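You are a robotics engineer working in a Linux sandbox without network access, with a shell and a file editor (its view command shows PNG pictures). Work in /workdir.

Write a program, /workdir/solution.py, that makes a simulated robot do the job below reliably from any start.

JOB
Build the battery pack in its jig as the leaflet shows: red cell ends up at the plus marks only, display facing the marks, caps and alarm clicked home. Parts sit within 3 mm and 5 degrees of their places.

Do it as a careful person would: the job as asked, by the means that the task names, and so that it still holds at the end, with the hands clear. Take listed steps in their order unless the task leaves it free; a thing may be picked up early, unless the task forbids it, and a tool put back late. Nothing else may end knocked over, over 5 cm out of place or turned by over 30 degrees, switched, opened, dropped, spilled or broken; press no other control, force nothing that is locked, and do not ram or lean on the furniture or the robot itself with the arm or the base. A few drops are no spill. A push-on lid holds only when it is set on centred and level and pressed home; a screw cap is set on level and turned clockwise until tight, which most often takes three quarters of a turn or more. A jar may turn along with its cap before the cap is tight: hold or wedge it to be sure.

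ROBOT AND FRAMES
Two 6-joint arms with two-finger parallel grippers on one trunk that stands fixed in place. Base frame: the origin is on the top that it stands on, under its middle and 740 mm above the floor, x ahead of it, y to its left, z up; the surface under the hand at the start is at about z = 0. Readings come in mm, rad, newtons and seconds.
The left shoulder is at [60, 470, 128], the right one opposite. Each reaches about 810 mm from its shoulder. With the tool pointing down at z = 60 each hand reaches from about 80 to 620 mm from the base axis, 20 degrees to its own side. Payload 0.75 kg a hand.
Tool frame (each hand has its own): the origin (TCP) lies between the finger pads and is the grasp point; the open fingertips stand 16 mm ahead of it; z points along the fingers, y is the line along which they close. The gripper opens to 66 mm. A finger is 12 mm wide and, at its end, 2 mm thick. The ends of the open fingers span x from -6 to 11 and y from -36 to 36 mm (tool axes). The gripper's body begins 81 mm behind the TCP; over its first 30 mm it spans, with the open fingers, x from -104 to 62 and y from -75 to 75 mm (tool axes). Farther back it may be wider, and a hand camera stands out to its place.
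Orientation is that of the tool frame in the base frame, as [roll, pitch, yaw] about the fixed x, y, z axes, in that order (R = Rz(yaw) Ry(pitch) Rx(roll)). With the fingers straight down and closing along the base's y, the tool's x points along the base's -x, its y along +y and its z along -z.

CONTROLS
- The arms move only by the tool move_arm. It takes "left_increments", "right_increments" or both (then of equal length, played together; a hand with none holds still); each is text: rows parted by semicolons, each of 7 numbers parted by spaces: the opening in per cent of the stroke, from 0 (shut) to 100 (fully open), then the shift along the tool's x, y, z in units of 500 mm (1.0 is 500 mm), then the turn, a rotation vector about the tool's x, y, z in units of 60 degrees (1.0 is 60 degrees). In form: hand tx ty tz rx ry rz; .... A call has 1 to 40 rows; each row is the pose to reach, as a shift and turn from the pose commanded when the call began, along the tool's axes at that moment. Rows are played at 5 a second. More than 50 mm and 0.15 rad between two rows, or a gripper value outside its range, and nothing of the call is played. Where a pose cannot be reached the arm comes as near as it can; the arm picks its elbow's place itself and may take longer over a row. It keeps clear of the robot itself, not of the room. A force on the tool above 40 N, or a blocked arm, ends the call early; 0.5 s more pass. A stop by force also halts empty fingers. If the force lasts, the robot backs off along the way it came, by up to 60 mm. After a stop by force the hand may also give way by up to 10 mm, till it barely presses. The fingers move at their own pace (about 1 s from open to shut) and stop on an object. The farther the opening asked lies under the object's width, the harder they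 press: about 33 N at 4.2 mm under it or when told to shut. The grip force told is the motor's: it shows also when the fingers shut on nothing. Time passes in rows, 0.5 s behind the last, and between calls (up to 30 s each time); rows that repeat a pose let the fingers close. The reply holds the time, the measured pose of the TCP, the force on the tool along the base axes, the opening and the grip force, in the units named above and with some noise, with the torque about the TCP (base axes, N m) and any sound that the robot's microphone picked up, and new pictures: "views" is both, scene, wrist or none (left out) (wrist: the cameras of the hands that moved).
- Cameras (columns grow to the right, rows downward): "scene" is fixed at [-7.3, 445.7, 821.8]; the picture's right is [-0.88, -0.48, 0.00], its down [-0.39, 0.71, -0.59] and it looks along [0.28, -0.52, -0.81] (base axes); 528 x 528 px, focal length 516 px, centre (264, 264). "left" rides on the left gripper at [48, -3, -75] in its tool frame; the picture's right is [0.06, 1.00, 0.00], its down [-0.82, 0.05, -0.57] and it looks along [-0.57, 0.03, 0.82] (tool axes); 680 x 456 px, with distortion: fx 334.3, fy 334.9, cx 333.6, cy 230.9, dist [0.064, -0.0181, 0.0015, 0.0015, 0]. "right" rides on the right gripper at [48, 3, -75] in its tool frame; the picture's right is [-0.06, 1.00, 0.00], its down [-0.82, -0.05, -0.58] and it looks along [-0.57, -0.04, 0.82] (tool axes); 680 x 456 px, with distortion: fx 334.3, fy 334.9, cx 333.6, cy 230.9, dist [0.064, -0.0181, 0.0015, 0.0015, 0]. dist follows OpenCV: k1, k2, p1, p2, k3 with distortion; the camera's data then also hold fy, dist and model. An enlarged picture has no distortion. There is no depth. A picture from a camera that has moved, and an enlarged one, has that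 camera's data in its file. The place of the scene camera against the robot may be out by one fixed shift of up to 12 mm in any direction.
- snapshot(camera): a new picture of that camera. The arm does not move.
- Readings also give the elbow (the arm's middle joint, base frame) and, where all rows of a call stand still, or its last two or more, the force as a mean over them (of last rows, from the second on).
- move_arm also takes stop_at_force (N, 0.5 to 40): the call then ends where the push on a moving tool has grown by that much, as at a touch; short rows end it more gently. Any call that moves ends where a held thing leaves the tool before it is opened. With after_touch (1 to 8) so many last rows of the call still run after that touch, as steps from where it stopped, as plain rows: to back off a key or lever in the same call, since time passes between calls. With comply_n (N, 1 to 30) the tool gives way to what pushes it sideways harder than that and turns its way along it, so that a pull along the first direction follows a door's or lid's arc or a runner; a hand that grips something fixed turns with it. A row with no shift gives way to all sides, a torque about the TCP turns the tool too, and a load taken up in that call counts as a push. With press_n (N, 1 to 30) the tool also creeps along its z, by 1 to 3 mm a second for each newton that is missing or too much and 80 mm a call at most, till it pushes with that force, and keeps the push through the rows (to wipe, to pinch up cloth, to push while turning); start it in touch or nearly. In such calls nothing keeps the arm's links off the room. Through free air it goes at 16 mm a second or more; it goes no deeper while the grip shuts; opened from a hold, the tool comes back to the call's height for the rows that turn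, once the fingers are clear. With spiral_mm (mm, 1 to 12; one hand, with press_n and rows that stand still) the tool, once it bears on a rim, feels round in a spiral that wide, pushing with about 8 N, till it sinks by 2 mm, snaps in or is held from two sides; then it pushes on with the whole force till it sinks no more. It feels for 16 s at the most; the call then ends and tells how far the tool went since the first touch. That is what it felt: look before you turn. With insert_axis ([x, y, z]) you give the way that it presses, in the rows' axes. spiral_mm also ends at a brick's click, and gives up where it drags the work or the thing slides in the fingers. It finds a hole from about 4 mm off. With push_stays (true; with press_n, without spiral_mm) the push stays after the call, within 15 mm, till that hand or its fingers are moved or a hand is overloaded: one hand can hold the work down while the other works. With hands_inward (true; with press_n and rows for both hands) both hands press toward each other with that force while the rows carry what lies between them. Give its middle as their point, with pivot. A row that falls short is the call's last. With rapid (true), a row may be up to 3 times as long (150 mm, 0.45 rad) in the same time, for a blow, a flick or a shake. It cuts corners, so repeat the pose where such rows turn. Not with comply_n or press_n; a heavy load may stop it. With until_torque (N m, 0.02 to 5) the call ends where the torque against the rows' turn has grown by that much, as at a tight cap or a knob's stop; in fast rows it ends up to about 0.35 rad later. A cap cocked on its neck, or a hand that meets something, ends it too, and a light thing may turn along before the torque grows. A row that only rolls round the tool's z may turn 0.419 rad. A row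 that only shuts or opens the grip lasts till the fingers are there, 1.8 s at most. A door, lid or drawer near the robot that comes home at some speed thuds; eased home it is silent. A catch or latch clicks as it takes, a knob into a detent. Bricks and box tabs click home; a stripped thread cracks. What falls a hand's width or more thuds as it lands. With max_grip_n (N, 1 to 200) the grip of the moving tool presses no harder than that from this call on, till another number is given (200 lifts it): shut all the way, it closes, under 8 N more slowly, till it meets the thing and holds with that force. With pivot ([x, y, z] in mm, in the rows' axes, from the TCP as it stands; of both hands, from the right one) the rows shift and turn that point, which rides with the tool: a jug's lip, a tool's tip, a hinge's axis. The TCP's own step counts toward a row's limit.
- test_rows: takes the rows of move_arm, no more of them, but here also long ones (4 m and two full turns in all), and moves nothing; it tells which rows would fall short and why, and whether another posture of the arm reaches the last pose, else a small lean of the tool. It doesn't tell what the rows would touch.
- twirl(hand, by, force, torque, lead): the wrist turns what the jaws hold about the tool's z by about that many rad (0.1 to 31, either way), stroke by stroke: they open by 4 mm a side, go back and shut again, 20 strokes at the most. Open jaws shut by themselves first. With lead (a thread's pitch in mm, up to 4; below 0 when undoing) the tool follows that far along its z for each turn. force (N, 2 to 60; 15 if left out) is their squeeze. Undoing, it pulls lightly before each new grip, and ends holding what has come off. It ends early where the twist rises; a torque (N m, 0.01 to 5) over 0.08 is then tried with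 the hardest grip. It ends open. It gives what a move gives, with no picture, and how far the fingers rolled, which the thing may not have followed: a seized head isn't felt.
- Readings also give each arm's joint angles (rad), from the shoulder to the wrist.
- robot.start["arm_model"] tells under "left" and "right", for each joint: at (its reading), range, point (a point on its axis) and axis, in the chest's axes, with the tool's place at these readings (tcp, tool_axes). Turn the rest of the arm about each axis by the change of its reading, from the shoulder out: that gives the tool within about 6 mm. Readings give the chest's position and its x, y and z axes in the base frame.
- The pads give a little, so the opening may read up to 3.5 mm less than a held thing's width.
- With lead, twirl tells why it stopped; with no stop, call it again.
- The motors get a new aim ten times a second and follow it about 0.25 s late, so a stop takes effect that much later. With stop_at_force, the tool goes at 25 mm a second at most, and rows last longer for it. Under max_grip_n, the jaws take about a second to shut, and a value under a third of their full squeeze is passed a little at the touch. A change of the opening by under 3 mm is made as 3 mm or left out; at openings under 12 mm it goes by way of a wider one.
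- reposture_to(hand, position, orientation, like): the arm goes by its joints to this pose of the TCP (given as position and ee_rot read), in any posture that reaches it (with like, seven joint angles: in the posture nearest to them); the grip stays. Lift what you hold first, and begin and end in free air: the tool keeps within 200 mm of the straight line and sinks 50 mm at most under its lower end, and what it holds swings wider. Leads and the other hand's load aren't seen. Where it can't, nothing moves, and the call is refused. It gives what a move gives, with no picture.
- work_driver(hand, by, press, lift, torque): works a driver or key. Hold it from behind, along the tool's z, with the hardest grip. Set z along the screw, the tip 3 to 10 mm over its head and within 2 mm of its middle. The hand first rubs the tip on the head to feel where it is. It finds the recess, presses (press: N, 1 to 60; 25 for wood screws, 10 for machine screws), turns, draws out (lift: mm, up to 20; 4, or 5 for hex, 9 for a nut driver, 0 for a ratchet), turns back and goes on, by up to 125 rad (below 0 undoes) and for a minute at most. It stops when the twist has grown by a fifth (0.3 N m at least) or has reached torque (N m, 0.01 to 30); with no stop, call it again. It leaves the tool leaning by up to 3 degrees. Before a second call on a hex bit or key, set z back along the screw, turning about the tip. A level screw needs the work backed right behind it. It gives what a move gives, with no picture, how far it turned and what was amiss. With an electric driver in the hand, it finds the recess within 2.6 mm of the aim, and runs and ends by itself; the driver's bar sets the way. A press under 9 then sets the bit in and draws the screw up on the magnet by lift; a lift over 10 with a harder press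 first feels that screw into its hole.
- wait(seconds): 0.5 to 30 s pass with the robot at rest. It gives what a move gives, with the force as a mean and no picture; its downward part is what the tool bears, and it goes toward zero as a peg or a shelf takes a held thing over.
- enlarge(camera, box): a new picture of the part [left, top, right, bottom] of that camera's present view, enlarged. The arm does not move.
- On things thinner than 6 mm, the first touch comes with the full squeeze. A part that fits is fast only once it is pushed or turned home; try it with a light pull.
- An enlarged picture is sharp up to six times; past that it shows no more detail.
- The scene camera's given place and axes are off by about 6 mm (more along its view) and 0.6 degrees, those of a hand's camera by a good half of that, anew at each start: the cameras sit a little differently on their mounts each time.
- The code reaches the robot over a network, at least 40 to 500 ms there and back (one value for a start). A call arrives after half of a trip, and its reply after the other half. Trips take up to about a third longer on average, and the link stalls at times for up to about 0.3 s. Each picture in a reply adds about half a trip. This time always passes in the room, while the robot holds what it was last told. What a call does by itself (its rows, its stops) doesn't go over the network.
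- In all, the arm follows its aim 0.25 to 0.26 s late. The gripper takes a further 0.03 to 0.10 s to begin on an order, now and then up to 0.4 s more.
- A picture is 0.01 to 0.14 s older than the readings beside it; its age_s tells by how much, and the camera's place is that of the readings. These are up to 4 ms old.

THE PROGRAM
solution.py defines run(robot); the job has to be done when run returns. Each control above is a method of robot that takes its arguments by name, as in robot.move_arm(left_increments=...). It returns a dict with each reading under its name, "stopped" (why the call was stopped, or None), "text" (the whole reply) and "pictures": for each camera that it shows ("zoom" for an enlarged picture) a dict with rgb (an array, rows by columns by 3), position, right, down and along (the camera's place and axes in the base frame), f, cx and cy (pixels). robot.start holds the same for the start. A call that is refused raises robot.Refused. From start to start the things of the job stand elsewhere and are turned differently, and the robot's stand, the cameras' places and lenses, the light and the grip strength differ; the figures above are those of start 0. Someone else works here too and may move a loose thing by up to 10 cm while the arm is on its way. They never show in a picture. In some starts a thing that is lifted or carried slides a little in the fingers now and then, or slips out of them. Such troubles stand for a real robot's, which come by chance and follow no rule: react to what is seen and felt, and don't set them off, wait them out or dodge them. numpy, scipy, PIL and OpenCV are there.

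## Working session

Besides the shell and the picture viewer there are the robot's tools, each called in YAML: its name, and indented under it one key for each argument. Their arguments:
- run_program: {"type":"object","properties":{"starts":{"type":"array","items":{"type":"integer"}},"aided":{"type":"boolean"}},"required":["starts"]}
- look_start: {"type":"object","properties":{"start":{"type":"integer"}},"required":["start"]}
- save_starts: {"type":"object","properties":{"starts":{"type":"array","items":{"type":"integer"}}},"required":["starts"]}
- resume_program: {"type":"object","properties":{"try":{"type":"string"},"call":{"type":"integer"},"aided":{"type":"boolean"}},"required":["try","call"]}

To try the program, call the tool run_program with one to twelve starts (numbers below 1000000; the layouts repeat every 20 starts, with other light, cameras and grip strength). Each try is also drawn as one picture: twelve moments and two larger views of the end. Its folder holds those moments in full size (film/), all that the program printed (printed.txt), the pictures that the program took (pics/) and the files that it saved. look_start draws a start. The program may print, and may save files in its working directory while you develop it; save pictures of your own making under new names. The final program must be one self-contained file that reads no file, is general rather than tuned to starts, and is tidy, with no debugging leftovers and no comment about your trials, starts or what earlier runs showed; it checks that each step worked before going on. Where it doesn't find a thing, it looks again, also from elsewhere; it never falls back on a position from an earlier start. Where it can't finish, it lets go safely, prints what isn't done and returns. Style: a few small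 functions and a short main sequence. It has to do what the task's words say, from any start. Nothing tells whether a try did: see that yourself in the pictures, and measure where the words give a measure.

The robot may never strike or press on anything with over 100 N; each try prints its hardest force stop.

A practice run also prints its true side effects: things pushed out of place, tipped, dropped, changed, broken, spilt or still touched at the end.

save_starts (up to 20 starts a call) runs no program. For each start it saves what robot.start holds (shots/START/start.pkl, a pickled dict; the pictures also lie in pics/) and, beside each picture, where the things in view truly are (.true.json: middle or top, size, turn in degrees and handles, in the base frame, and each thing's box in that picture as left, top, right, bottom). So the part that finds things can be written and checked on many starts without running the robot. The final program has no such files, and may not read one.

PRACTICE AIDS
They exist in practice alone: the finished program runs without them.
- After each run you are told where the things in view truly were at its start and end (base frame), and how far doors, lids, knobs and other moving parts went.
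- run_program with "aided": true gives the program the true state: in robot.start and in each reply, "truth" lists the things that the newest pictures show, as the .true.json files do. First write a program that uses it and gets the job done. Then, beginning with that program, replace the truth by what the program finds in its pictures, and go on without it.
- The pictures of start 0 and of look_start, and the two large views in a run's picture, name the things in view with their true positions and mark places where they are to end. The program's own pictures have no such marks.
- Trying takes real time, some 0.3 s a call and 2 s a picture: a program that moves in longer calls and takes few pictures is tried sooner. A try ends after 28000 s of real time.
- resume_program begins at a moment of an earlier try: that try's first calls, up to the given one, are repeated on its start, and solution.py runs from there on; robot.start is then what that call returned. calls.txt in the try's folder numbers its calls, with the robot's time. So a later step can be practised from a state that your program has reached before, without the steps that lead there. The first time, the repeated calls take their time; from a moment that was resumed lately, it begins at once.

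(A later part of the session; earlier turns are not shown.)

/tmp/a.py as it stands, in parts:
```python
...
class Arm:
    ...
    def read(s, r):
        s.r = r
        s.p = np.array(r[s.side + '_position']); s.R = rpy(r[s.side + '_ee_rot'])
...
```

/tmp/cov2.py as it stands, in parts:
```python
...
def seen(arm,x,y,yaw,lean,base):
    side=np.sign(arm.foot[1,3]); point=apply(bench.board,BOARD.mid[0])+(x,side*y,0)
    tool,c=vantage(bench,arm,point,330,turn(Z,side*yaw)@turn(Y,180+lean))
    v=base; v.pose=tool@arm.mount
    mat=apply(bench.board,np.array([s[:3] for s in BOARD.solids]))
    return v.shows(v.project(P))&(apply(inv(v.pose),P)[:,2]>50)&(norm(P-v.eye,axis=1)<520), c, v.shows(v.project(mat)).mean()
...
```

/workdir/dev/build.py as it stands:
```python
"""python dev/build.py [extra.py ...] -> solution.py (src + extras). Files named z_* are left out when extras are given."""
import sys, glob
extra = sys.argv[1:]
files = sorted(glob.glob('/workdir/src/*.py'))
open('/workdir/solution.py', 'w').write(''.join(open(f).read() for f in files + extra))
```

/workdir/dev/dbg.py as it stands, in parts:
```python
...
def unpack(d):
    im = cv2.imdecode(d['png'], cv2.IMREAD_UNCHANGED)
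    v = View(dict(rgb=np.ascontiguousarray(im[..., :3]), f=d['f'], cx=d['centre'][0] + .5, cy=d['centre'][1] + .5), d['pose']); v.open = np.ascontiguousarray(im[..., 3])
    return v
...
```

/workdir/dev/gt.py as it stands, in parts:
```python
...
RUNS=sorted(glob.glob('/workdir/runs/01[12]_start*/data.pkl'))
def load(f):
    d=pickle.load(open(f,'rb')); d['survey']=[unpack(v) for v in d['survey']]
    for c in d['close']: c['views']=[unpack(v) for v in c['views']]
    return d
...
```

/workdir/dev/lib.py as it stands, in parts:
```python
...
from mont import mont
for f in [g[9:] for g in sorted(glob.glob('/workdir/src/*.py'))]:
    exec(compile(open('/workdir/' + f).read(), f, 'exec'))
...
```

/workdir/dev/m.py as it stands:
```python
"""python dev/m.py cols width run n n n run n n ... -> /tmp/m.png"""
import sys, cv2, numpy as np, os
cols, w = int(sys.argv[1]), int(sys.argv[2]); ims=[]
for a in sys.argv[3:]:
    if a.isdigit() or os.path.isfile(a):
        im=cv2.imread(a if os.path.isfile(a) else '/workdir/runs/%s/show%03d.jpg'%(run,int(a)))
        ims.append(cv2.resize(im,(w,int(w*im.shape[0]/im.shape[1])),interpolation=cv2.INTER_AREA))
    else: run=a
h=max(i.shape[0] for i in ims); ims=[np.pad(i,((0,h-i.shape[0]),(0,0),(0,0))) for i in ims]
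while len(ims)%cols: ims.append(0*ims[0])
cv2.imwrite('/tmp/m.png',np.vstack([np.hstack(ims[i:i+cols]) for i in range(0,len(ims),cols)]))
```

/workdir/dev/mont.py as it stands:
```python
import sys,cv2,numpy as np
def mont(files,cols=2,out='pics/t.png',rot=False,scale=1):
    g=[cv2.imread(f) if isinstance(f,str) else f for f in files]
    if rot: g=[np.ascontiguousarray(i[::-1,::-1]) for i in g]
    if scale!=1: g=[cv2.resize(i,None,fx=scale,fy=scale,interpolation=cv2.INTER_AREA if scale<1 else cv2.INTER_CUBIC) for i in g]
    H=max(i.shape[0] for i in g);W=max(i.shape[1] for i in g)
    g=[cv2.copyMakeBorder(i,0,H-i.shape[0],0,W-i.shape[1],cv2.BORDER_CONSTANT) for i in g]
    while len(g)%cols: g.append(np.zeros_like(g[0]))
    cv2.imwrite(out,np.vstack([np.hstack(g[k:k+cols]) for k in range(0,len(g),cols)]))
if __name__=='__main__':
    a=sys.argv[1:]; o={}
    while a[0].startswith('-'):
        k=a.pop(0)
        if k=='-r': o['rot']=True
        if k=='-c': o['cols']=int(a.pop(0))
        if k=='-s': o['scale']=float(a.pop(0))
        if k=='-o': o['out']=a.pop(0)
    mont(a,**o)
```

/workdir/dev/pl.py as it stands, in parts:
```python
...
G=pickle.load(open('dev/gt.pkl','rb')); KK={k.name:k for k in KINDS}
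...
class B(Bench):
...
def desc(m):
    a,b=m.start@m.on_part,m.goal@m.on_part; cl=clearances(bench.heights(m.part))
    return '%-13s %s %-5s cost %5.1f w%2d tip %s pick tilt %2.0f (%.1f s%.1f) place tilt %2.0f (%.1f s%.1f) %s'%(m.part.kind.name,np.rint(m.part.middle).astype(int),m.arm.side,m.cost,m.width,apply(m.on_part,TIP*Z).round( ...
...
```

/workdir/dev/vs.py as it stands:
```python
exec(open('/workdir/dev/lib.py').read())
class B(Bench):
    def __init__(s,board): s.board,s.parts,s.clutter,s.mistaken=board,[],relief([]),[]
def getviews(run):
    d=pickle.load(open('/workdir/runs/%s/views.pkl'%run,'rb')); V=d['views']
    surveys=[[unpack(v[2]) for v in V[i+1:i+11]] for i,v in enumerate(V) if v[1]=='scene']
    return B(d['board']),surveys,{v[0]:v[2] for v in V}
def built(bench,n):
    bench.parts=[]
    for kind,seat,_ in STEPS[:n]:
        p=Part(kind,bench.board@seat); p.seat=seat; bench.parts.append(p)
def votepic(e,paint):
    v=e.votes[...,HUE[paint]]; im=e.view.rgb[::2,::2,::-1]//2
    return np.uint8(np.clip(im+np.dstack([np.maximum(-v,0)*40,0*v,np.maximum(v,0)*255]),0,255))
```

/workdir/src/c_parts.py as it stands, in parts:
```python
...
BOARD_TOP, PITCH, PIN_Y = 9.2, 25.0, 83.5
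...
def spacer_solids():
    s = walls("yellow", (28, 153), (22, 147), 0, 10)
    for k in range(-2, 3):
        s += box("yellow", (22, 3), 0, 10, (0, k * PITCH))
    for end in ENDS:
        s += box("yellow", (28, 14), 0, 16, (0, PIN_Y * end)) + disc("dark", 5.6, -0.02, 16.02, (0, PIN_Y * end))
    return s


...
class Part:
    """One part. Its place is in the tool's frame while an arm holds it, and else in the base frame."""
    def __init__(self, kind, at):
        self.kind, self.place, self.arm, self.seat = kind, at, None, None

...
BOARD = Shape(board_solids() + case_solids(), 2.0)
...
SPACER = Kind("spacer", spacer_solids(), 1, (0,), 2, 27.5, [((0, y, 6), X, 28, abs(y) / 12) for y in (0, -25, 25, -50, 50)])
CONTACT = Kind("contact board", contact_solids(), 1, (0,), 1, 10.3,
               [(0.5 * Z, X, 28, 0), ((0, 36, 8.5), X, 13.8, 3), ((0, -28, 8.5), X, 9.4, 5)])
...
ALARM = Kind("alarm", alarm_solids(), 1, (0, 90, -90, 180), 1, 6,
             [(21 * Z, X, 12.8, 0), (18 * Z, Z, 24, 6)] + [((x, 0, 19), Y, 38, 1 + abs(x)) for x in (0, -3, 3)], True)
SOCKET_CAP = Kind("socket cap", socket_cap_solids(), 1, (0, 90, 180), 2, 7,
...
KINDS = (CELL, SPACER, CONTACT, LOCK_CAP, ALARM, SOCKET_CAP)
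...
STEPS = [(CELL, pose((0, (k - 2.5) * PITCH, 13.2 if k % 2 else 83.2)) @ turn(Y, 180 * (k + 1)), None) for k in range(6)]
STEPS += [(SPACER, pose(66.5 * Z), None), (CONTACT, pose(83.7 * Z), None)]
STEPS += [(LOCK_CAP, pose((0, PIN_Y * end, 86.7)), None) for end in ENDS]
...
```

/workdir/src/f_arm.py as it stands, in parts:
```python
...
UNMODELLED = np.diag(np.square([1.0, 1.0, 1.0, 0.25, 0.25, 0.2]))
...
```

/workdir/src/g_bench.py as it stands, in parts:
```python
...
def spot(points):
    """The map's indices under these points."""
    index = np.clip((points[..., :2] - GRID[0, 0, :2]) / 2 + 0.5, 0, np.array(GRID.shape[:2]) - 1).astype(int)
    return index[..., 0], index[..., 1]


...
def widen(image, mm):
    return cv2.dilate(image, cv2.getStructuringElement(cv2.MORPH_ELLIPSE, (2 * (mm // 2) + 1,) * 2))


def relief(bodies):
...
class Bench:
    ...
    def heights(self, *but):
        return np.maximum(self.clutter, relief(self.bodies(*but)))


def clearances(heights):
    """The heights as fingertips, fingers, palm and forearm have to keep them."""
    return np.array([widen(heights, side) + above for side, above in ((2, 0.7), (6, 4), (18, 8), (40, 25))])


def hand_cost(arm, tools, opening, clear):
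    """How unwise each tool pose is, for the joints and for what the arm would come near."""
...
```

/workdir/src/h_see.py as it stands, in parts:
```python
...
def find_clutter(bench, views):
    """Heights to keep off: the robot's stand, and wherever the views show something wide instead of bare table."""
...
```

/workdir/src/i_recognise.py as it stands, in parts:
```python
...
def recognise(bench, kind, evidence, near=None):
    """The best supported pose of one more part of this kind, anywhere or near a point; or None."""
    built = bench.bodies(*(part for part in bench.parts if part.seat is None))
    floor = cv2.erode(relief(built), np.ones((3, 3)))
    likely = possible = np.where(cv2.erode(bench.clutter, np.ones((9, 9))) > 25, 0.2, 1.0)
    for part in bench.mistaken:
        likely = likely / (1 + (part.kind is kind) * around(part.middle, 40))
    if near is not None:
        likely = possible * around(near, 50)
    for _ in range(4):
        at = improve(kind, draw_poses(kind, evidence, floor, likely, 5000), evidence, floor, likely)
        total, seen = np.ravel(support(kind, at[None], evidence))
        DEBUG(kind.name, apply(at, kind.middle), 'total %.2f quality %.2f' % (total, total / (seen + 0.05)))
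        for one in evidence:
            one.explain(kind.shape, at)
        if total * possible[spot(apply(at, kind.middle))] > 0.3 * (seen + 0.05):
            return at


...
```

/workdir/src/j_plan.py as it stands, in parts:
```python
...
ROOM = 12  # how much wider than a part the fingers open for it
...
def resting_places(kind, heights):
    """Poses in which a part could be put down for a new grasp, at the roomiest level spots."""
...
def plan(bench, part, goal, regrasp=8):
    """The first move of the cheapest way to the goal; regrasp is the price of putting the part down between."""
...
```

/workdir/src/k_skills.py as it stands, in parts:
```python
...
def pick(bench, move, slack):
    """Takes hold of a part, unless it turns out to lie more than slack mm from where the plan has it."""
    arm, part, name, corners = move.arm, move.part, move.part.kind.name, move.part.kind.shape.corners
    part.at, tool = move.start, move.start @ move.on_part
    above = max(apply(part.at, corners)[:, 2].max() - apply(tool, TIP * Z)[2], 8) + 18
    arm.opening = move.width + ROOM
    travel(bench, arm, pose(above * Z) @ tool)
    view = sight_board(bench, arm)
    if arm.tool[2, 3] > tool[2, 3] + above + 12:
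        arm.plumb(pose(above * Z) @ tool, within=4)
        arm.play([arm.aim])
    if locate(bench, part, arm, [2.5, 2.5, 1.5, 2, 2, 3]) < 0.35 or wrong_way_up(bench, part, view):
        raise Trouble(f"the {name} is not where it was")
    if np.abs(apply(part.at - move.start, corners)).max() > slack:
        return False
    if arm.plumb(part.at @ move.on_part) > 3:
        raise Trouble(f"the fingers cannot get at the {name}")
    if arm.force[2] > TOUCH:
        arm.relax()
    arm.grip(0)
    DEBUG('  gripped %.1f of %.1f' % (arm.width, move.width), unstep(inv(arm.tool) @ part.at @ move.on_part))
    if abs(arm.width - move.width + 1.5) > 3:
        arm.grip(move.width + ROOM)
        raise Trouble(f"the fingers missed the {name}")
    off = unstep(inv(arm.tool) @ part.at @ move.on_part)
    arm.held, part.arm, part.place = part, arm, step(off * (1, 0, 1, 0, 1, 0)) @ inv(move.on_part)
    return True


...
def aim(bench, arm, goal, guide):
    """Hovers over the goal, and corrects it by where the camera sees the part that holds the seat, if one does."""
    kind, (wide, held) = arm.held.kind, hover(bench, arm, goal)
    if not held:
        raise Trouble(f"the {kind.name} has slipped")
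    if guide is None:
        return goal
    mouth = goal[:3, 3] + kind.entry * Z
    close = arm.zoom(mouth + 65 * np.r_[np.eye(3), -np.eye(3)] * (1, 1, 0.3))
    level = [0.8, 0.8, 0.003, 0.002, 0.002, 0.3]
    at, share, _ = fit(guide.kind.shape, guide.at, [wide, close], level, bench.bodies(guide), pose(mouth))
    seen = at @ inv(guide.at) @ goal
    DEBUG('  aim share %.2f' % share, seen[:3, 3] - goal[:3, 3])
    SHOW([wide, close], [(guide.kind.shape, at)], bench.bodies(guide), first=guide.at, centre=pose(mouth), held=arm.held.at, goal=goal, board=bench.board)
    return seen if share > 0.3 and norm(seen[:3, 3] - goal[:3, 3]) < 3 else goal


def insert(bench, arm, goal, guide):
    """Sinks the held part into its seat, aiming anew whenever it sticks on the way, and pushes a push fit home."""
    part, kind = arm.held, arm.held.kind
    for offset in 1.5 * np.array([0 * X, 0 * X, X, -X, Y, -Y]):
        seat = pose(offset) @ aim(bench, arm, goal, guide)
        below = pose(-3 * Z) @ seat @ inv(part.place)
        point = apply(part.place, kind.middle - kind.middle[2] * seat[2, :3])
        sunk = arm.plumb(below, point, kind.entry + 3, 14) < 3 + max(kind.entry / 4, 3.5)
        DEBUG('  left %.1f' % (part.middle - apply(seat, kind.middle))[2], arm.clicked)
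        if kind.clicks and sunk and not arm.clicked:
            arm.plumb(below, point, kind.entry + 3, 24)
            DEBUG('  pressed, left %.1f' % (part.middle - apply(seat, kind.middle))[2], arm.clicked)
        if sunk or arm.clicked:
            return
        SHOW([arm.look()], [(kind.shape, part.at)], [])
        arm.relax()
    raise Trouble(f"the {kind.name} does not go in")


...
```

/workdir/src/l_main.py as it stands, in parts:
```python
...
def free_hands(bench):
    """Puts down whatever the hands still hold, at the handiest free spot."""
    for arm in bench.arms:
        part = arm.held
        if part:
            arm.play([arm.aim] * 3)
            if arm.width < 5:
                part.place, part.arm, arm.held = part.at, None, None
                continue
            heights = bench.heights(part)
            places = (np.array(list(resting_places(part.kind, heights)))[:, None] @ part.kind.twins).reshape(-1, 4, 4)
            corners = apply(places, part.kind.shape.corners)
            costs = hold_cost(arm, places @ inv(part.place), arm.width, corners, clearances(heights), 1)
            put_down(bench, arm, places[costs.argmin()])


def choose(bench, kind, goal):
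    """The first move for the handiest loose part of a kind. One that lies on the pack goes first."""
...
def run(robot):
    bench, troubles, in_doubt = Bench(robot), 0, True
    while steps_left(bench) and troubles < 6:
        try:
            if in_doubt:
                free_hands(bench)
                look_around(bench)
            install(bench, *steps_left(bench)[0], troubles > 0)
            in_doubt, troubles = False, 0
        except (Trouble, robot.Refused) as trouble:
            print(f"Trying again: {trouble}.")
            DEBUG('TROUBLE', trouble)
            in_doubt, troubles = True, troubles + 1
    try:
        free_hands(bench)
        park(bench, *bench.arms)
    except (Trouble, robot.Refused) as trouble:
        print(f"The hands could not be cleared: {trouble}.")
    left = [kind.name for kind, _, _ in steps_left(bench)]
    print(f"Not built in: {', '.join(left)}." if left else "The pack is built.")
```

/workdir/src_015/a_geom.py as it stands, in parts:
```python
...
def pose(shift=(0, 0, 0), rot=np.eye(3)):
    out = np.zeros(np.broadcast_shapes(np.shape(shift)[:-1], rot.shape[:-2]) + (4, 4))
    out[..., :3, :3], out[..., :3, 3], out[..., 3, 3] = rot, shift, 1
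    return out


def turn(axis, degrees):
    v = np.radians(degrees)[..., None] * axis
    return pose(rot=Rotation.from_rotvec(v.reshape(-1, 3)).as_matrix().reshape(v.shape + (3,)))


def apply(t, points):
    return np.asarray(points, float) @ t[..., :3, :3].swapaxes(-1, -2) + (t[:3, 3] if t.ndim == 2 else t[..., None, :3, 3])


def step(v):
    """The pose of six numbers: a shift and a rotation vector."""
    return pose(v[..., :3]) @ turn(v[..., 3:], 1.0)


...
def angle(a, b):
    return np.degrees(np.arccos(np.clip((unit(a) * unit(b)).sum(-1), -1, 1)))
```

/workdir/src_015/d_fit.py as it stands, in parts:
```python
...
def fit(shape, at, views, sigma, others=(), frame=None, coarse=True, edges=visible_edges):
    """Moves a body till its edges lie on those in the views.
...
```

View /tmp/m.png

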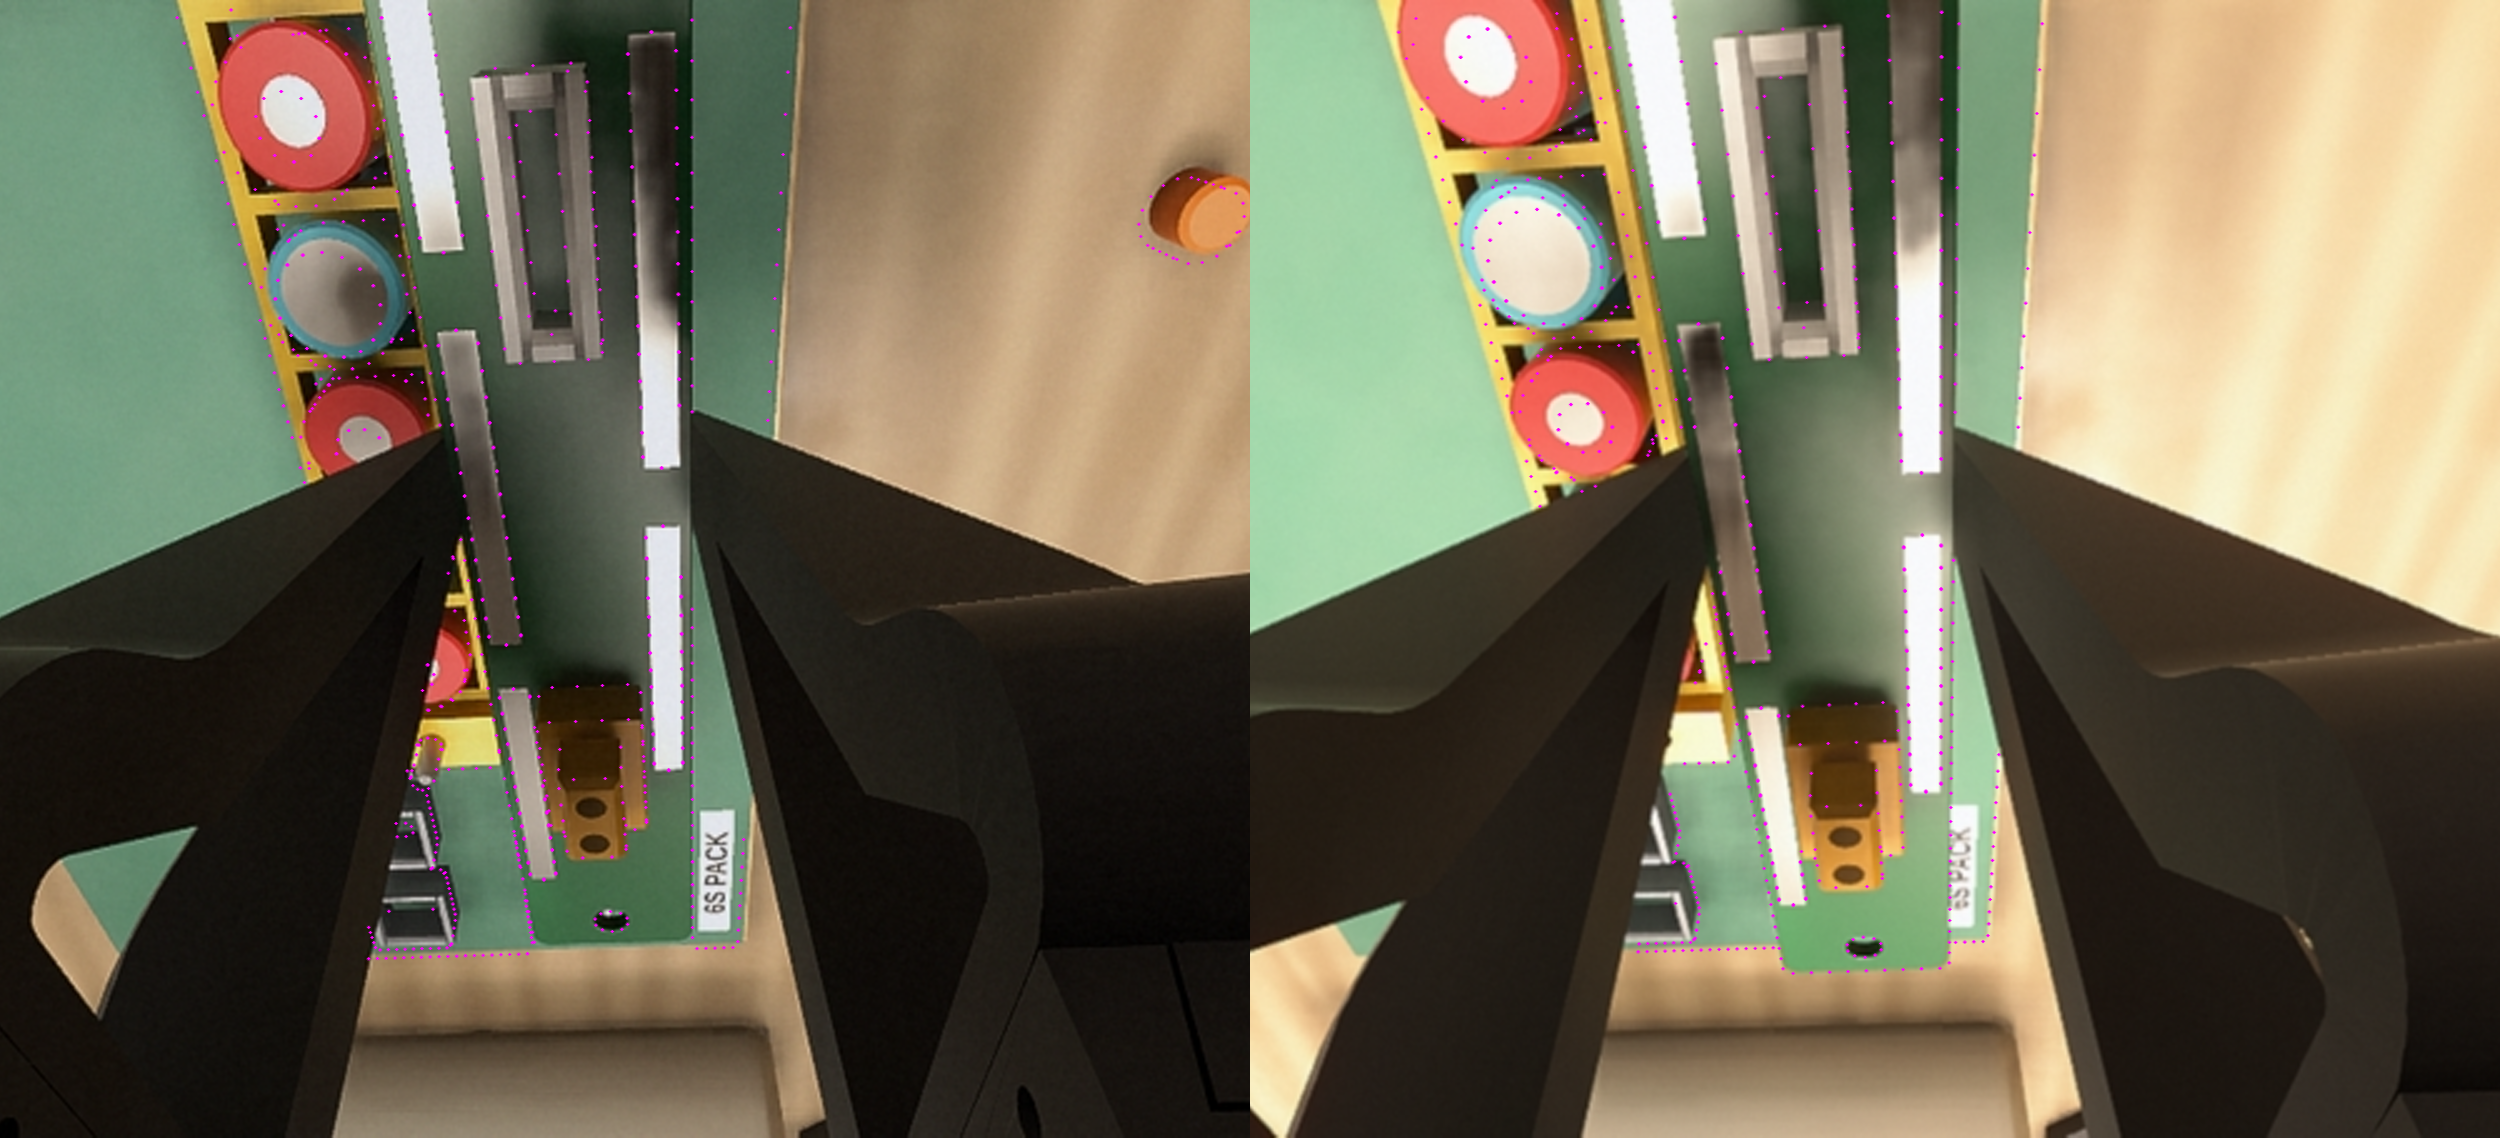

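```bash
cd /workdir && cat > /tmp/b2.py <<'E'
exec(open('/workdir/dev/lib.py').read())
def kind_of(solids):
    for k in KINDS:
        if len(k.shape.solids)==len(solids) and np.allclose(k.shape.solids[0][:2],solids[0][:2]): return k
out=[]
for f in sorted(glob.glob('/workdir/runs/01[6789]*/show*.pkl')):
    d=pickle.load(open(f,'rb'))
    if not d.get('sigma') or d['sigma'][1]!=0.4 or not d['truth']: continue
    k=kind_of(d['bodies'][0][0]); at=d['bodies'][0][1]; board=d['others'][-1][1]
    if k is not CONTACT: continue
    case=[t for t in d['truth'] if t['name']=='cell case']
    m=apply(at,k.shape.bounds.mean(0))
    c=[np.array(t['centre'])-np.array(case[0]['centre'])*(1,1,0) for t in d['truth'] if t['name']=='contact board'][0]
    v=unpack(d['view']); O=[(kind_of(s).shape if kind_of(s) else BOARD,a) for s,a in d['others']]+[(k.shape,at)]
    res=[m-board[:3,3]-c]; sh=[]
    sp=[a for s,a in O if s is SPACER.shape][0]
    a2,share,info=fit(BOARD,board,[v],6*UNMODELLED,[o for o in O if o[0] is not BOARD],v.pose)
    res.append(apply(inv(a2@inv(board)),m)-board[:3,3]-c); sh.append(share)
    for sg in ([1.5,1.5,0.003,0.002,0.002,0.3],[1.5,1.5,1,0.2,0.2,0.3]):
        a2,share,_=fit(SPACER.shape,sp,[v],sg,[o for o in O if o[0] is not SPACER.shape],pose(sp[:3,3]))
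        res.append(apply(inv(a2@inv(sp)),m)-board[:3,3]-c); sh.append(share)
    print(f.split('/')[-2][4:],f[-7:-4],*res,np.array(sh)); out.append(res)
print(np.mean(out,0),np.std(out,0))
E
python /tmp/b2.py
```

```text
start101 030 [-1.41 -0.97  0.14] [-0.39 -0.72 -0.16] [-1.41 -0.32  0.14] [-0.99 -0.11 -0.85] [0.7  0.64 0.66]
start107 030 [ 1.39 -2.1  -0.11] [3.91 0.43 2.95] [-1.22 -0.2  -0.11] [-0.72 -0.04 -1.26] [0.66 0.7  0.74]
start107 033 [ 2.35 -1.85  0.04] [ 1.06 -0.88 -0.76] [-0.18 -0.29  0.04] [ 0.29 -0.23 -1.42] [0.74 0.72 0.77]
start108 031 [ 1.88 -1.55 -0.1 ] [ 3.72 -0.31  2.2 ] [ 0.18 -0.65 -0.1 ] [ 0.55 -0.45 -0.98] [0.68 0.68 0.68]
start109 030 [-0.3   0.07  0.5 ] [-1.51 -0.24 -0.35] [-1.11  0.75  0.5 ] [-0.67  0.25 -1.2 ] [0.69 0.62 0.61]
start110 030 [-1.76 -0.22 -0.5 ] [-0.94 -0.55 -0.63] [-1.74  0.03 -0.5 ] [-1.37  0.25 -1.19] [0.63 0.68 0.66]
start112 030 [-0.58 -0.63  0.38] [0.32 0.13 0.37] [-0.91 -0.01  0.38] [-0.57  0.14 -0.69] [0.66 0.63 0.64]
start113 031 [ 0.54 -0.91 -0.59] [-0.01  0.01 -1.03] [-0.89 -0.62 -0.59] [-0.32 -0.44 -1.68] [0.55 0.59 0.59]
start122 024 [ 0.9  -0.21 -0.24] [-0.17 -0.16 -0.12] [ 0.55 -0.71 -0.24] [ 0.25  0.01 -1.71] [0.66 0.57 0.58]
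start124 028 [-0.43  1.15 -0.16] [-0.26  1.14 -0.12] [-0.02  0.69 -0.16] [-0.46  0.4  -1.45] [0.78 0.76 0.83]
start126 027 [-0.5   0.57 -3.03] [-0.58 -0.74 -1.32] [-0.27  0.63 -3.03] [-0.44  0.33 -2.28] [0.76 0.68 0.67]
start129 023 [ 0.94 -0.01  0.29] [-0.31  0.73  0.09] [0.7  0.16 0.29] [ 0.12 -0.02 -1.4 ] [0.8  0.61 0.7 ]
start133 025 [-0.6  -3.27  0.01] [ 0.19 -1.53 -0.41] [-0.97 -1.27  0.01] [-0.4  -1.02 -1.14] [0.66 0.53 0.56]
start133 027 [-1.71 -2.15 -1.06] [-0.33 -0.56 -1.19] [-1.16 -0.56 -1.06] [-0.79 -0.49 -1.59] [0.64 0.54 0.54]
start133 029 [-1.86 -3.2  -0.11] [-0.72 -1.51 -0.46] [-1.24 -1.63 -0.11] [-0.72 -1.47 -0.96] [0.63 0.55 0.56]
start133 031 [-1.49 -2.72 -0.33] [-0.44 -1.   -0.72] [-1.01 -1.2  -0.33] [-0.47 -1.02 -1.14] [0.63 0.58 0.55]
start133 033 [-1.23 -3.16  0.29] [ 0.12 -1.99  0.21] [-1.31 -2.53  0.29] [-0.75 -1.15 -0.78] [0.67 0.58 0.62]
start133 035 [-1.7  -3.3  -0.05] [-1.18 -0.53 -0.83] [-1.32 -1.53 -0.05] [-0.95 -1.3  -0.64] [0.62 0.54 0.5 ]
start134 024 [-0.32  1.41 -0.39] [-0.82 -0.1  -0.7 ] [-0.42  0.64 -0.39] [-0.   1.  -1.4] [0.8  0.63 0.59]
start136 025 [-0.79  0.2  -0.1 ] [-0.88 -0.15 -0.96] [-0.78 -0.49 -0.1 ] [-0.28 -0.36 -1.18] [0.64 0.58 0.63]
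start138 023 [ 0.48 -2.05 -0.09] [ 0.01 -0.91  0.04] [-0.44 -0.81 -0.09] [-0.22 -0.65 -0.31] [0.64 0.61 0.62]
start138 025 [ 1.39 -1.28 -0.15] [1.69 0.7  0.86] [ 0.16 -0.34 -0.15] [ 0.97  0.12 -1.86] [0.66 0.56 0.53]
start138 027 [ 0.82 -1.86  0.73] [ 0.7  -0.28  1.22] [-0.53 -0.88  0.73] [ 0.4  -0.28 -1.02] [0.68 0.51 0.56]
start138 029 [ 2.09 -1.37 -0.01] [1.83 0.15 0.46] [ 0.61 -0.31 -0.01] [ 1.09 -0.03 -0.92] [0.69 0.52 0.51]
start138 031 [ 1.95 -1.72 -0.18] [ 1.28 -0.37 -0.32] [ 0.52 -0.77 -0.18] [ 1.45 -0.07 -1.81] [0.72 0.52 0.57]
start138 033 [ 2.24 -1.61 -0.  ] [ 1.33 -0.42 -0.37] [ 0.52 -0.51 -0.  ] [ 1.17 -0.19 -1.21] [0.7  0.5  0.46]
[[ 0.09 -1.26 -0.19]
 [ 0.29 -0.37 -0.08]
 [-0.53 -0.49 -0.19]
 [-0.15 -0.26 -1.23]] [[1.37 1.32 0.67]
 [1.33 0.7  0.97]
 [0.72 0.75 0.67]
 [0.72 0.56 0.42]]
```

```bash
cd /workdir && grep -n -A14 'MOVE alarm' runs/017_start126/debug.txt | grep -v step | head -12; grep -B22 'TROUBLE' runs/017_start129/debug.txt | grep -v 'step\|sight' | cut -c1-160;  grep -B6 'TROUBLE' runs/017_start124/debug.txt runs/017_start122/debug.txt| grep -v 'step\|sight' | cut -c1-160; cat dev/pl.py
```

```text
1036:MOVE alarm [ 285.15 -153.34   14.  ] right cost 143.0 True t 1820.7 tilts 59 30 width 38.0 cpu 169
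1037-  sight right share 0.68 [ 2.14  0.15 -0.61 -0.41 -0.16 -0.13] [0.37 0.52 0.27 0.11 0.08 0.06]
--
1099:MOVE alarm [ 284.5  -155.33   14.31] right cost 92.5 True t 2069.3 tilts 70 20 width 38.0 cpu 203
1100-  sight right share 0.00  
--
1163:MOVE alarm [ 285.58 -153.73   13.57] right cost 143.4 True t 2316.0 tilts 69 20 width 38.0 cpu 237
1164-  sight right share 0.63 [ 1.75  1.09 -0.88 -0.19 -0.14 -0.07] [0.45 0.62 0.37 0.13 0.09 0.06]
--
1224:MOVE alarm [ 284.45 -154.86   14.18] right cost 137.9 True t 2565.3 tilts 70 20 width 38.0 cpu 272
1225-  sight right share 0.00  
--
  [show 37]
  way up [ 123.24 -180.91    6.43] [-1. -0.  0.] merit 0.58
   merits [0.58 0.5  0.42 0.35]
   merits [0.59 0.44 0.44 0.42]
  [show 38]
  way up [ 121.63 -182.69    6.63] [-1.  0. -0.] merit 0.59
MOVE alarm [ 121.63 -182.69    6.63] right cost 21.3 False t 1356.4 tilts 40 50 width 38.0 cpu 157
  refit share 0.00 [ 0.05  0.14 -0.2  -0.21 -0.06  0.63] wide 4
  [show 39]
TROUBLE the alarm is not where it was
--
alarm [487.19 -43.58  14.88] total 0.95 quality 0.93
socket cap [  33.62 -262.18    7.51] total 0.89 quality 0.85
alarm [489.42   6.8   16.02] total 0.24 quality 0.79
   merits [0.22 0.22 0.2  0.19]
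   merits [0.22 0.2  0.19 0.13]
  [show 40]
  way up [491.63   6.49  14.36] [-0.1  -0.05  0.99] merit 0.22
TROUBLE the alarm cannot be made out
runs/017_start124/debug.txt-  refit share 0.22 [ 7.84 -1.47  2.29  0.22  1.3  -0.65] wide 4
runs/017_start124/debug.txt-  [show 26]
runs/017_start124/debug.txt:TROUBLE the contact board is not where it was
--
runs/017_start122/debug.txt-  refit share 0.00 [-0.05 -0.23 -0.05 -0.07  0.   -0.  ] wide 4
runs/017_start122/debug.txt-  [show 32]
runs/017_start122/debug.txt:TROUBLE the lock cap is not where it was
__name__='x'
exec(open('/workdir/dev/gt.py').read())
G=pickle.load(open('dev/gt.pkl','rb')); KK={k.name:k for k in KINDS}
class A(Arm):
    def __init__(s,side,err,mount): s.side,s.foot,s.errors,s.mount,s.held,s.local=side,pose(SHOULDER[side]),err,mount,None,np.eye(4)
class B(Bench):
    def __init__(s,d): s.board,s.parts,s.clutter=d['board'],[],relief([]); s.arms=[A(*a) for a in zip(SHOULDER,d['errors'],d['mounts'])]
def desc(m):
    a,b=m.start@m.on_part,m.goal@m.on_part; cl=clearances(bench.heights(m.part))
    return '%-13s %s %-5s cost %5.1f w%2d tip %s pick tilt %2.0f (%.1f s%.1f) place tilt %2.0f (%.1f s%.1f) %s'%(m.part.kind.name,np.rint(m.part.middle).astype(int),m.arm.side,m.cost,m.width,apply(m.on_part,TIP*Z).round(1),angle(a[:3,2],-Z),hand_cost(m.arm,a[None],m.width+ROOM,cl)[0],strain(m.arm.joints(a)),angle(b[:3,2],-Z),hand_cost(m.arm,b[None],m.width+ROOM,cl)[0],strain(m.arm.joints(b)),'' if m.final else 'PUT %s t%.0f'%(np.rint(m.goal[:3,3]),angle(m.goal[:3,2],Z)))
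for f in [RUNS[int(a)] for a in sys.argv[1:]]:
    d=load(f); bench=B(d); bench.clutter=find_clutter(bench,d['survey']); print(f)
    bench.parts=[Part(KK[g[0]],g[1]) for g in G[f]]
    for kind,seat,ref in STEPS:
        goal=bench.board@seat; t0=time.time()
        for i in range(4):
            m=choose(bench,kind,goal); part=m.part; print(desc(m),'%.1fs'%(time.time()-t0)); part.at=m.goal
            if m.final: part.seat=seat; break
```

```bash
cd /workdir && python dev/m.py 3 600 017_start129 38 39 40 017_start124 26 017_start122 32 017_start126 39; python - <<'E'
import pickle,numpy as np
for run,ns,name in (('017_start129',(38,39,40),'voltage alarm'),('017_start124',(25,26),'contact board'),('017_start122',(31,32,33),'lock cap')):
  for n in ns:
    d=pickle.load(open('/workdir/runs/%s/show%03d.pkl'%(run,n),'rb'))
    print(run,n,[(t['centre'],t.get('yaw')) for t in d['truth'] if t['name']==name])
E
grep -A12 'TROUBLE the alarm is not' runs/017_start129/debug.txt | cut -c1-150
```

```text
017_start129 38 [([121.0, -183.0, 7.0], -90.0)]
017_start129 39 [([106.0, -88.0, 7.0], -90.0)]
017_start129 40 [([106.0, -88.0, 7.0], -90.0)]
017_start124 25 [([368.0, -2.0, 23.0], -63.0)]
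017_start124 26 [([368.0, -2.0, 23.0], -63.0)]
017_start122 31 [([280.0, -173.0, 16.0], 93.0), ([283.0, 58.0, 94.0], 61.0)]
017_start122 32 [([231.0, -158.0, 16.0], 111.0), ([283.0, 58.0, 94.0], 61.0)]
017_start122 33 [([231.0, -158.0, 16.0], 111.0), ([283.0, 58.0, 94.0], 61.0)]
TROUBLE the alarm is not where it was
    step [  1.45  -1.48 -41.6 ] [-0.29 -0.46  0.04] [ 0.9 -0.4 -8. ] 
    step [  1.43   0.   -37.78] [-0.29 -0.63  0.01] [ 0.8  0.2 -8. ] 
    step [ -0.44  -0.11 -33.13] [ 0.14 -0.16 -0.08] [ 1.1  1.3 -7.9] 
    step [ -0.25  -0.39 -28.5 ] [ 0.04 -0.11  0.02] [ 0.7 -0.4 -8.9] 
    step [ -0.3    0.24 -20.64] [ 0.15 -0.17  0.16] [ 0.3  0.7 -8. ] 
    step [  0.24  -0.33 -13.89] [ 0.05 -0.23  0.22] [ 1.8  0.6 -9.1] 
    step [-0.15  0.92 -9.45] [ 0.14 -0.17  0.22] [ 0.2 -0.2 -7.6] 
    step [ 0.03 -0.16 -5.21] [ 0.24 -0.12  0.21] [ 0.8  0.9 -8.1] 
    step [ 0.05  0.33 -1.38] [ 0.13 -0.13  0.36] [ 1.1 -1.  -8.5] 
  sight left share 0.69 [-1.3  -0.26 -0.46 -0.1   0.1   0.01] [0.62 0.68 0.36 0.12 0.09 0.06]
  sight left share 0.76 [ 0.23  0.42  0.6   0.1  -0.21 -0.19] [0.59 0.66 0.48 0.09 0.09 0.09]
  sight left share 0.65 [-0.11  0.16 -0.42 -0.12 -0.2  -0.03] [0.62 0.7  0.5  0.13 0.1  0.06]
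```

View /tmp/m.png

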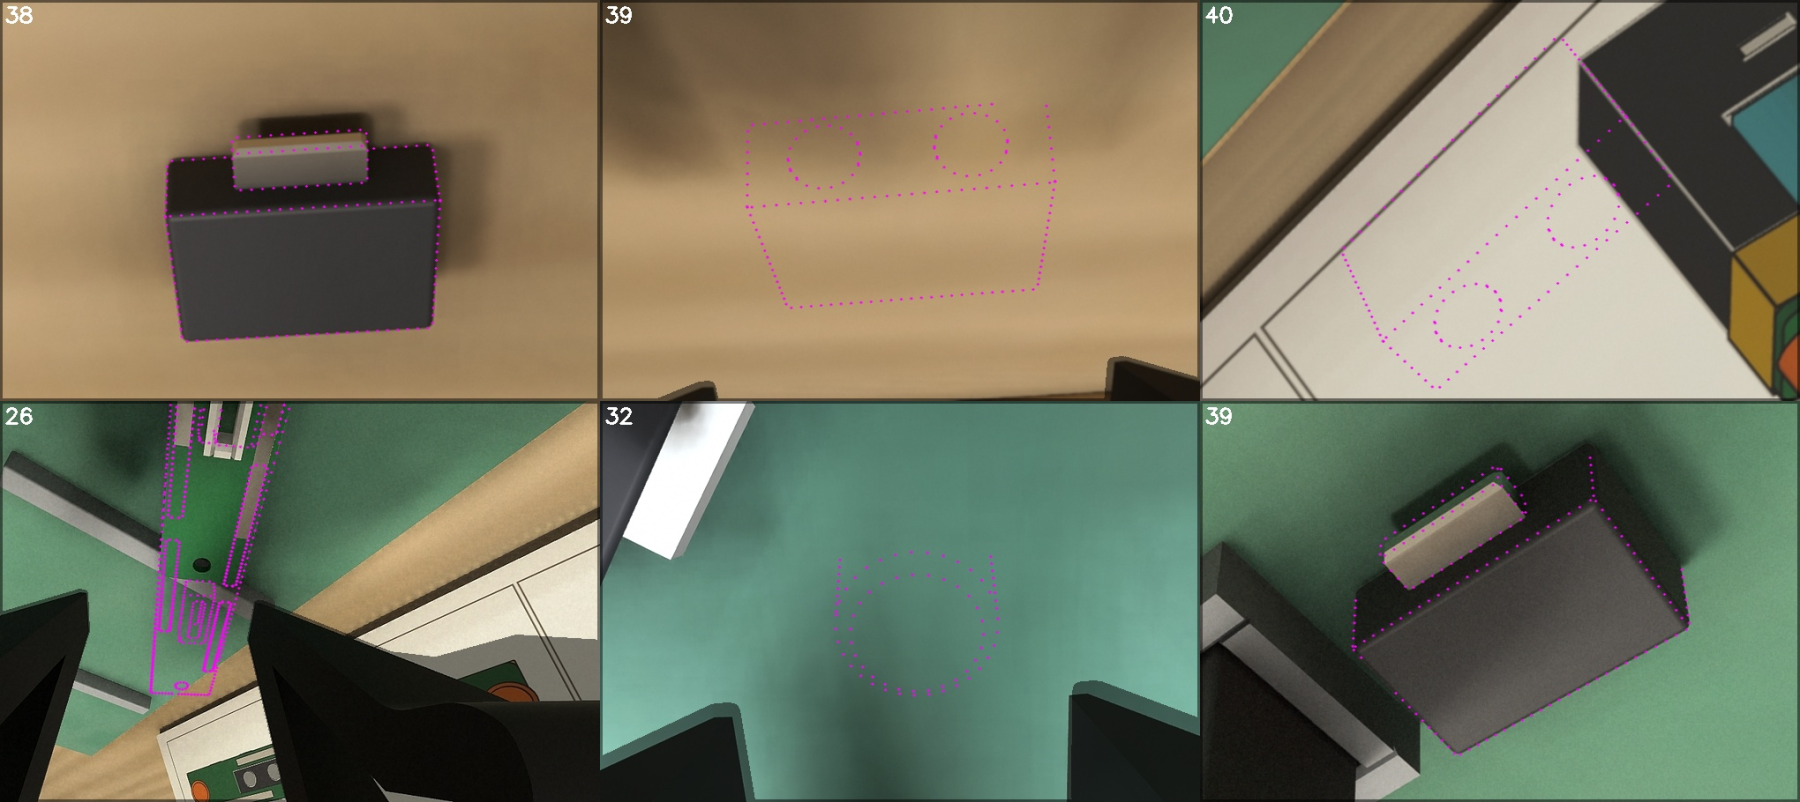

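```bash
cd /workdir && cat > dev/sub.py <<'E'
def sub(p,a,b):
    p='/workdir/src/'+p+'.py'; s=open(p).read(); assert s.count(a)==1,(p,a,s.count(a)); open(p,'w').write(s.replace(a,b,1))
E
python - <<'E'
exec(open('dev/sub.py').read())
sub('c_parts','(28, 153), (22, 147), 0, 10)','(28, 153), (22, 147), 0, 11)')
sub('c_parts','(22, 3), 0, 10, (0, k * PITCH)','(22, 3), 0, 11, (0, k * PITCH)')
sub('c_parts','(CONTACT, pose(83.7 * Z), None)','(CONTACT, pose(83.7 * Z), SPACER)')
sub('c_parts','(18 * Z, Z, 24, 6)','(15.1 * Z, Z, 30.2, 6)')
sub('k_skills','level = [0.8, 0.8, 0.003','level = [1.2, 1.2, 0.003')
sub('k_skills','norm(seen[:3, 3] - goal[:3, 3]) < 3 else','norm(seen[:3, 3] - goal[:3, 3]) < 5 else')
sub('k_skills','''    for offset in 1.5 * np.array([0 * X, 0 * X, X, -X, Y, -Y]):
''','''    for offset in [0 * X, 0 * X, *(turn(Z, np.array([0, 180, 60, 240, 120, 300]))[:, :3, 0] * 2)]:
''')
sub('k_skills','''    arm.held, part.arm, part.place = part, arm, step(''','''    part.origin = part.at
    arm.held, part.arm, part.place = part, arm, step(''')
sub('c_parts','self.kind, self.place, self.arm, self.seat = kind, at, None, None','self.kind, self.place, self.origin, self.arm, self.seat = kind, at, at, None, None')
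sub('l_main','''            places = (np.array(list(resting_places(part.kind, heights)))[:, None] @ part.kind.twins).reshape(-1, 4, 4)
''','''            places = np.concatenate([at @ part.kind.twins for at in [*resting_places(part.kind, heights)] or [part.origin]])
''')
sub('l_main','''at the handiest free spot."""''','''at the handiest free spot, or else where it came from."""''')
sub('i_recognise','''    likely = possible = np.where(cv2.erode(bench.clutter, np.ones((9, 9))) > 25, 0.2, 1.0)
''','''    possible = np.where(cv2.erode(bench.clutter, np.ones((9, 9))) > 25, 0.2, 1.0)
    likely = possible * np.where(bench.clutter > 0, 0.6, 1.0)
''')
E
python /tmp/b2.py | tail -9; python dev/stock.py
```

```text
start138 031 [ 1.95 -1.72 -0.18] [ 1.28 -0.37 -0.32] [ 1.04 -0.3  -0.18] [ 1.51  0.14 -1.15] [0.72 0.58 0.55]
start138 033 [ 2.24 -1.61 -0.  ] [ 1.33 -0.42 -0.37] [ 0.95 -0.34 -0.  ] [ 1.17 -0.16 -0.52] [0.7  0.47 0.46]
[[ 0.09 -1.26 -0.19]
 [ 0.29 -0.37 -0.08]
 [-0.24 -0.39 -0.19]
 [-0.1  -0.22 -0.64]] [[1.37 1.32 0.67]
 [1.33 0.7  0.97]
 [0.67 0.65 0.67]
 [0.7  0.72 0.49]]
 0 14s   low [(0.74, 0.58, 'cell'), (0.79, 0.91, 'contact board'), (0.8, 0.32, 'cell')]
 1 15s   low [(0.64, 0.31, 'alarm'), (0.65, 0.98, 'contact board'), (0.74, 0.3, 'cell')]
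 2 15s   low [(0.61, 0.44, 'lock cap'), (0.63, 1.29, 'contact board'), (0.73, 0.4, 'cell')]
 3 15s   low [(0.65, 0.79, 'contact board'), (0.74, 0.29, 'cell'), (0.83, 1.03, 'lock cap')]
 4 15s   low [(0.65, 0.87, 'contact board'), (0.74, 0.23, 'cell'), (0.84, 0.5, 'cell')]
 5 16s  spacer@[ 339 -230   24] e2 a21;  low [(0.54, 0.8, 'contact board'), (0.84, 0.54, 'cell'), (0.84, 0.86, 'spacer')]
 6 16s  cell@[316 166  47] e3 a13;  low [(0.69, 0.3, 'cell'), (0.69, 0.51, 'contact board'), (0.78, 0.27, 'cell')]
 7 16s   low [(0.54, 0.76, 'contact board'), (0.78, 0.43, 'cell'), (0.86, 0.72, 'lock cap')]
 8 14s  cell@[ 67 259  37] e7 a3; contact board@[ 408 -123   30] e7 a4;  low [(0.67, 0.75, 'contact board'), (0.69, 0.17, 'cell'), (0.84, 1.43, 'alarm')]
 9 14s  cell@[335 203  46] e5 a13; spacer@[191 -38  15] e5 a3;  low [(0.62, 0.4, 'alarm'), (0.64, 0.26, 'cell'), (0.68, 0.96, 'contact board')]
10 15s  contact board@[377 -23  28] e7 a2; socket cap@[  27 -264    9] e6 a0;  low [(0.65, 0.93, 'contact board'), (0.78, 0.78, 'cell'), (0.79, 0.77, 'alarm')]
11 8s   low [(0.62, 0.31, 'alarm'), (0.81, 0.22, 'socket cap')]
12 8s   low [(0.62, 0.3, 'alarm'), (0.81, 0.22, 'socket cap')]
13 8s   low [(0.57, 0.22, 'alarm'), (0.81, 0.22, 'socket cap')]
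```

```bash
cd /workdir && cat > dev/mc.py <<'E'
"""Planner on parts moved at random by up to 100 mm."""
import sys; ARGS=sys.argv[1:]; sys.argv=sys.argv[:1]
exec(open('/workdir/dev/pl.py').read())
def job(i):
    global bench
    rng=np.random.default_rng(i); f=RUNS[i%11]; d=load(f); bench=B(d); bench.clutter=find_clutter(bench,d['survey']); out=[]
    bench.parts=[Part(KK[g[0]],g[1]) for g in G[f]]
    for n,(kind,seat,ref) in enumerate(STEPS):
        goal=bench.board@seat
        part=choose(bench,kind,goal).part; home=part.at; H=bench.heights(part)
        for rep in range(int(ARGS[0]) if n>3 else 0):
            for t in range(200):
                rest=kind.rests[angle(home[2,:3],kind.rests[:,2,:3]).argmin()]
                at=pose((home@pose(kind.middle))[:3,3]*(1,1,0)+np.r_[rng.uniform(-100,100,2),0])@turn(Z,rng.uniform(0,360))@rest
                foot=relief([(kind.shape,at)])>0; h=H[widen(np.uint8(foot),2)>0]
                if np.ptp(h)<0.5 and h.max()<10 and norm((at-home)[:2,3])<100: break
            else: continue
            part.at=pose(h.max()*Z)@at; log=[]; worst=0
            for k in range(5):
                m=plan(bench,part,goal); log.append(desc(m))
                cl=clearances(bench.heights(part))
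                worst=max(worst,*(hand_cost(m.arm,(x@m.on_part)[None],m.width+ROOM,cl)[0] for x in (m.start,m.goal)))
                if m.final: break
                part.at=m.goal
            out.append((kind.name,worst,len(log),log))
        part.at,part.seat=goal,seat
    return out
import multiprocessing as mp, __main__
job.__module__='__main__'; __main__.job=job
with mp.get_context('fork').Pool(2) as P: R=sum(P.map(job,range(int(ARGS[1]))),[])
for k in KINDS:
    r=[x for x in R if x[0]==k.name]; w=np.array([x[1] for x in r])
    print(k.name,len(r),'moves',np.bincount([x[2] for x in r]),'worst pct',np.percentile(w,[50,75,90,97,100]))
    for x in sorted(r,key=lambda x:-x[1])[:4]:
        if x[1]>14: print('   ',x[3][0],len(x[3]))
E
time python dev/mc.py 3 11
```

```text
cell 66 moves [ 0 63  0  3] worst pct [0.01 0.17 0.38 1.81 4.  ]
spacer 25 moves [ 0 25] worst pct [3.7  4.   4.02 4.56 5.04]
contact board 27 moves [ 0 27] worst pct [ 4.    4.    5.97 56.87 99.85]
    contact board [ 312 -383    8] right cost 107.8 w13 tip [ 0.  35.7  7. ] pick tilt 10 (99.9 s0.0) place tilt 10 (0.0 s0.0)  1
    contact board [342   0  18] right cost  57.8 w 9 tip [  0.  -28.3   7. ] pick tilt 10 (44.8 s5.7) place tilt 10 (0.0 s0.0)  1
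lock cap 66 moves [ 0 61  5] worst pct [0.56 1.78 4.   4.04 8.53]
alarm 33 moves [ 0 15 13  5] worst pct [4.   4.06 4.24 4.78 8.31]
socket cap 33 moves [ 0 21 10  2] worst pct [ 3.51  4.    5.17  8.42 71.68]
    socket cap    [  95 -346    8] right cost  78.5 w13 tip [0.  0.8 7.7] pick tilt 30 (71.7 s0.0) place tilt 30 (0.0 s0.0)  1
real	8m49.569s
user	15m47.325s
sys	0m54.048s
```

```bash
cd /workdir && python - <<'E'
exec(open('dev/sub.py').read())
sub('l_main','''        except (Trouble, robot.Refused) as trouble:
            print(f"Trying again''','''        except (Trouble, robot.Refused) as trouble:
            print(f"Trying again''')
E
python dev/build.py dev/dbg.py; python -c "import solution"; cp -r src src_018; du -sh runs; df -h . | tail -1
```

```text
2.6G	runs
/dev/vda        252G  4.1G   78G   5% /
```

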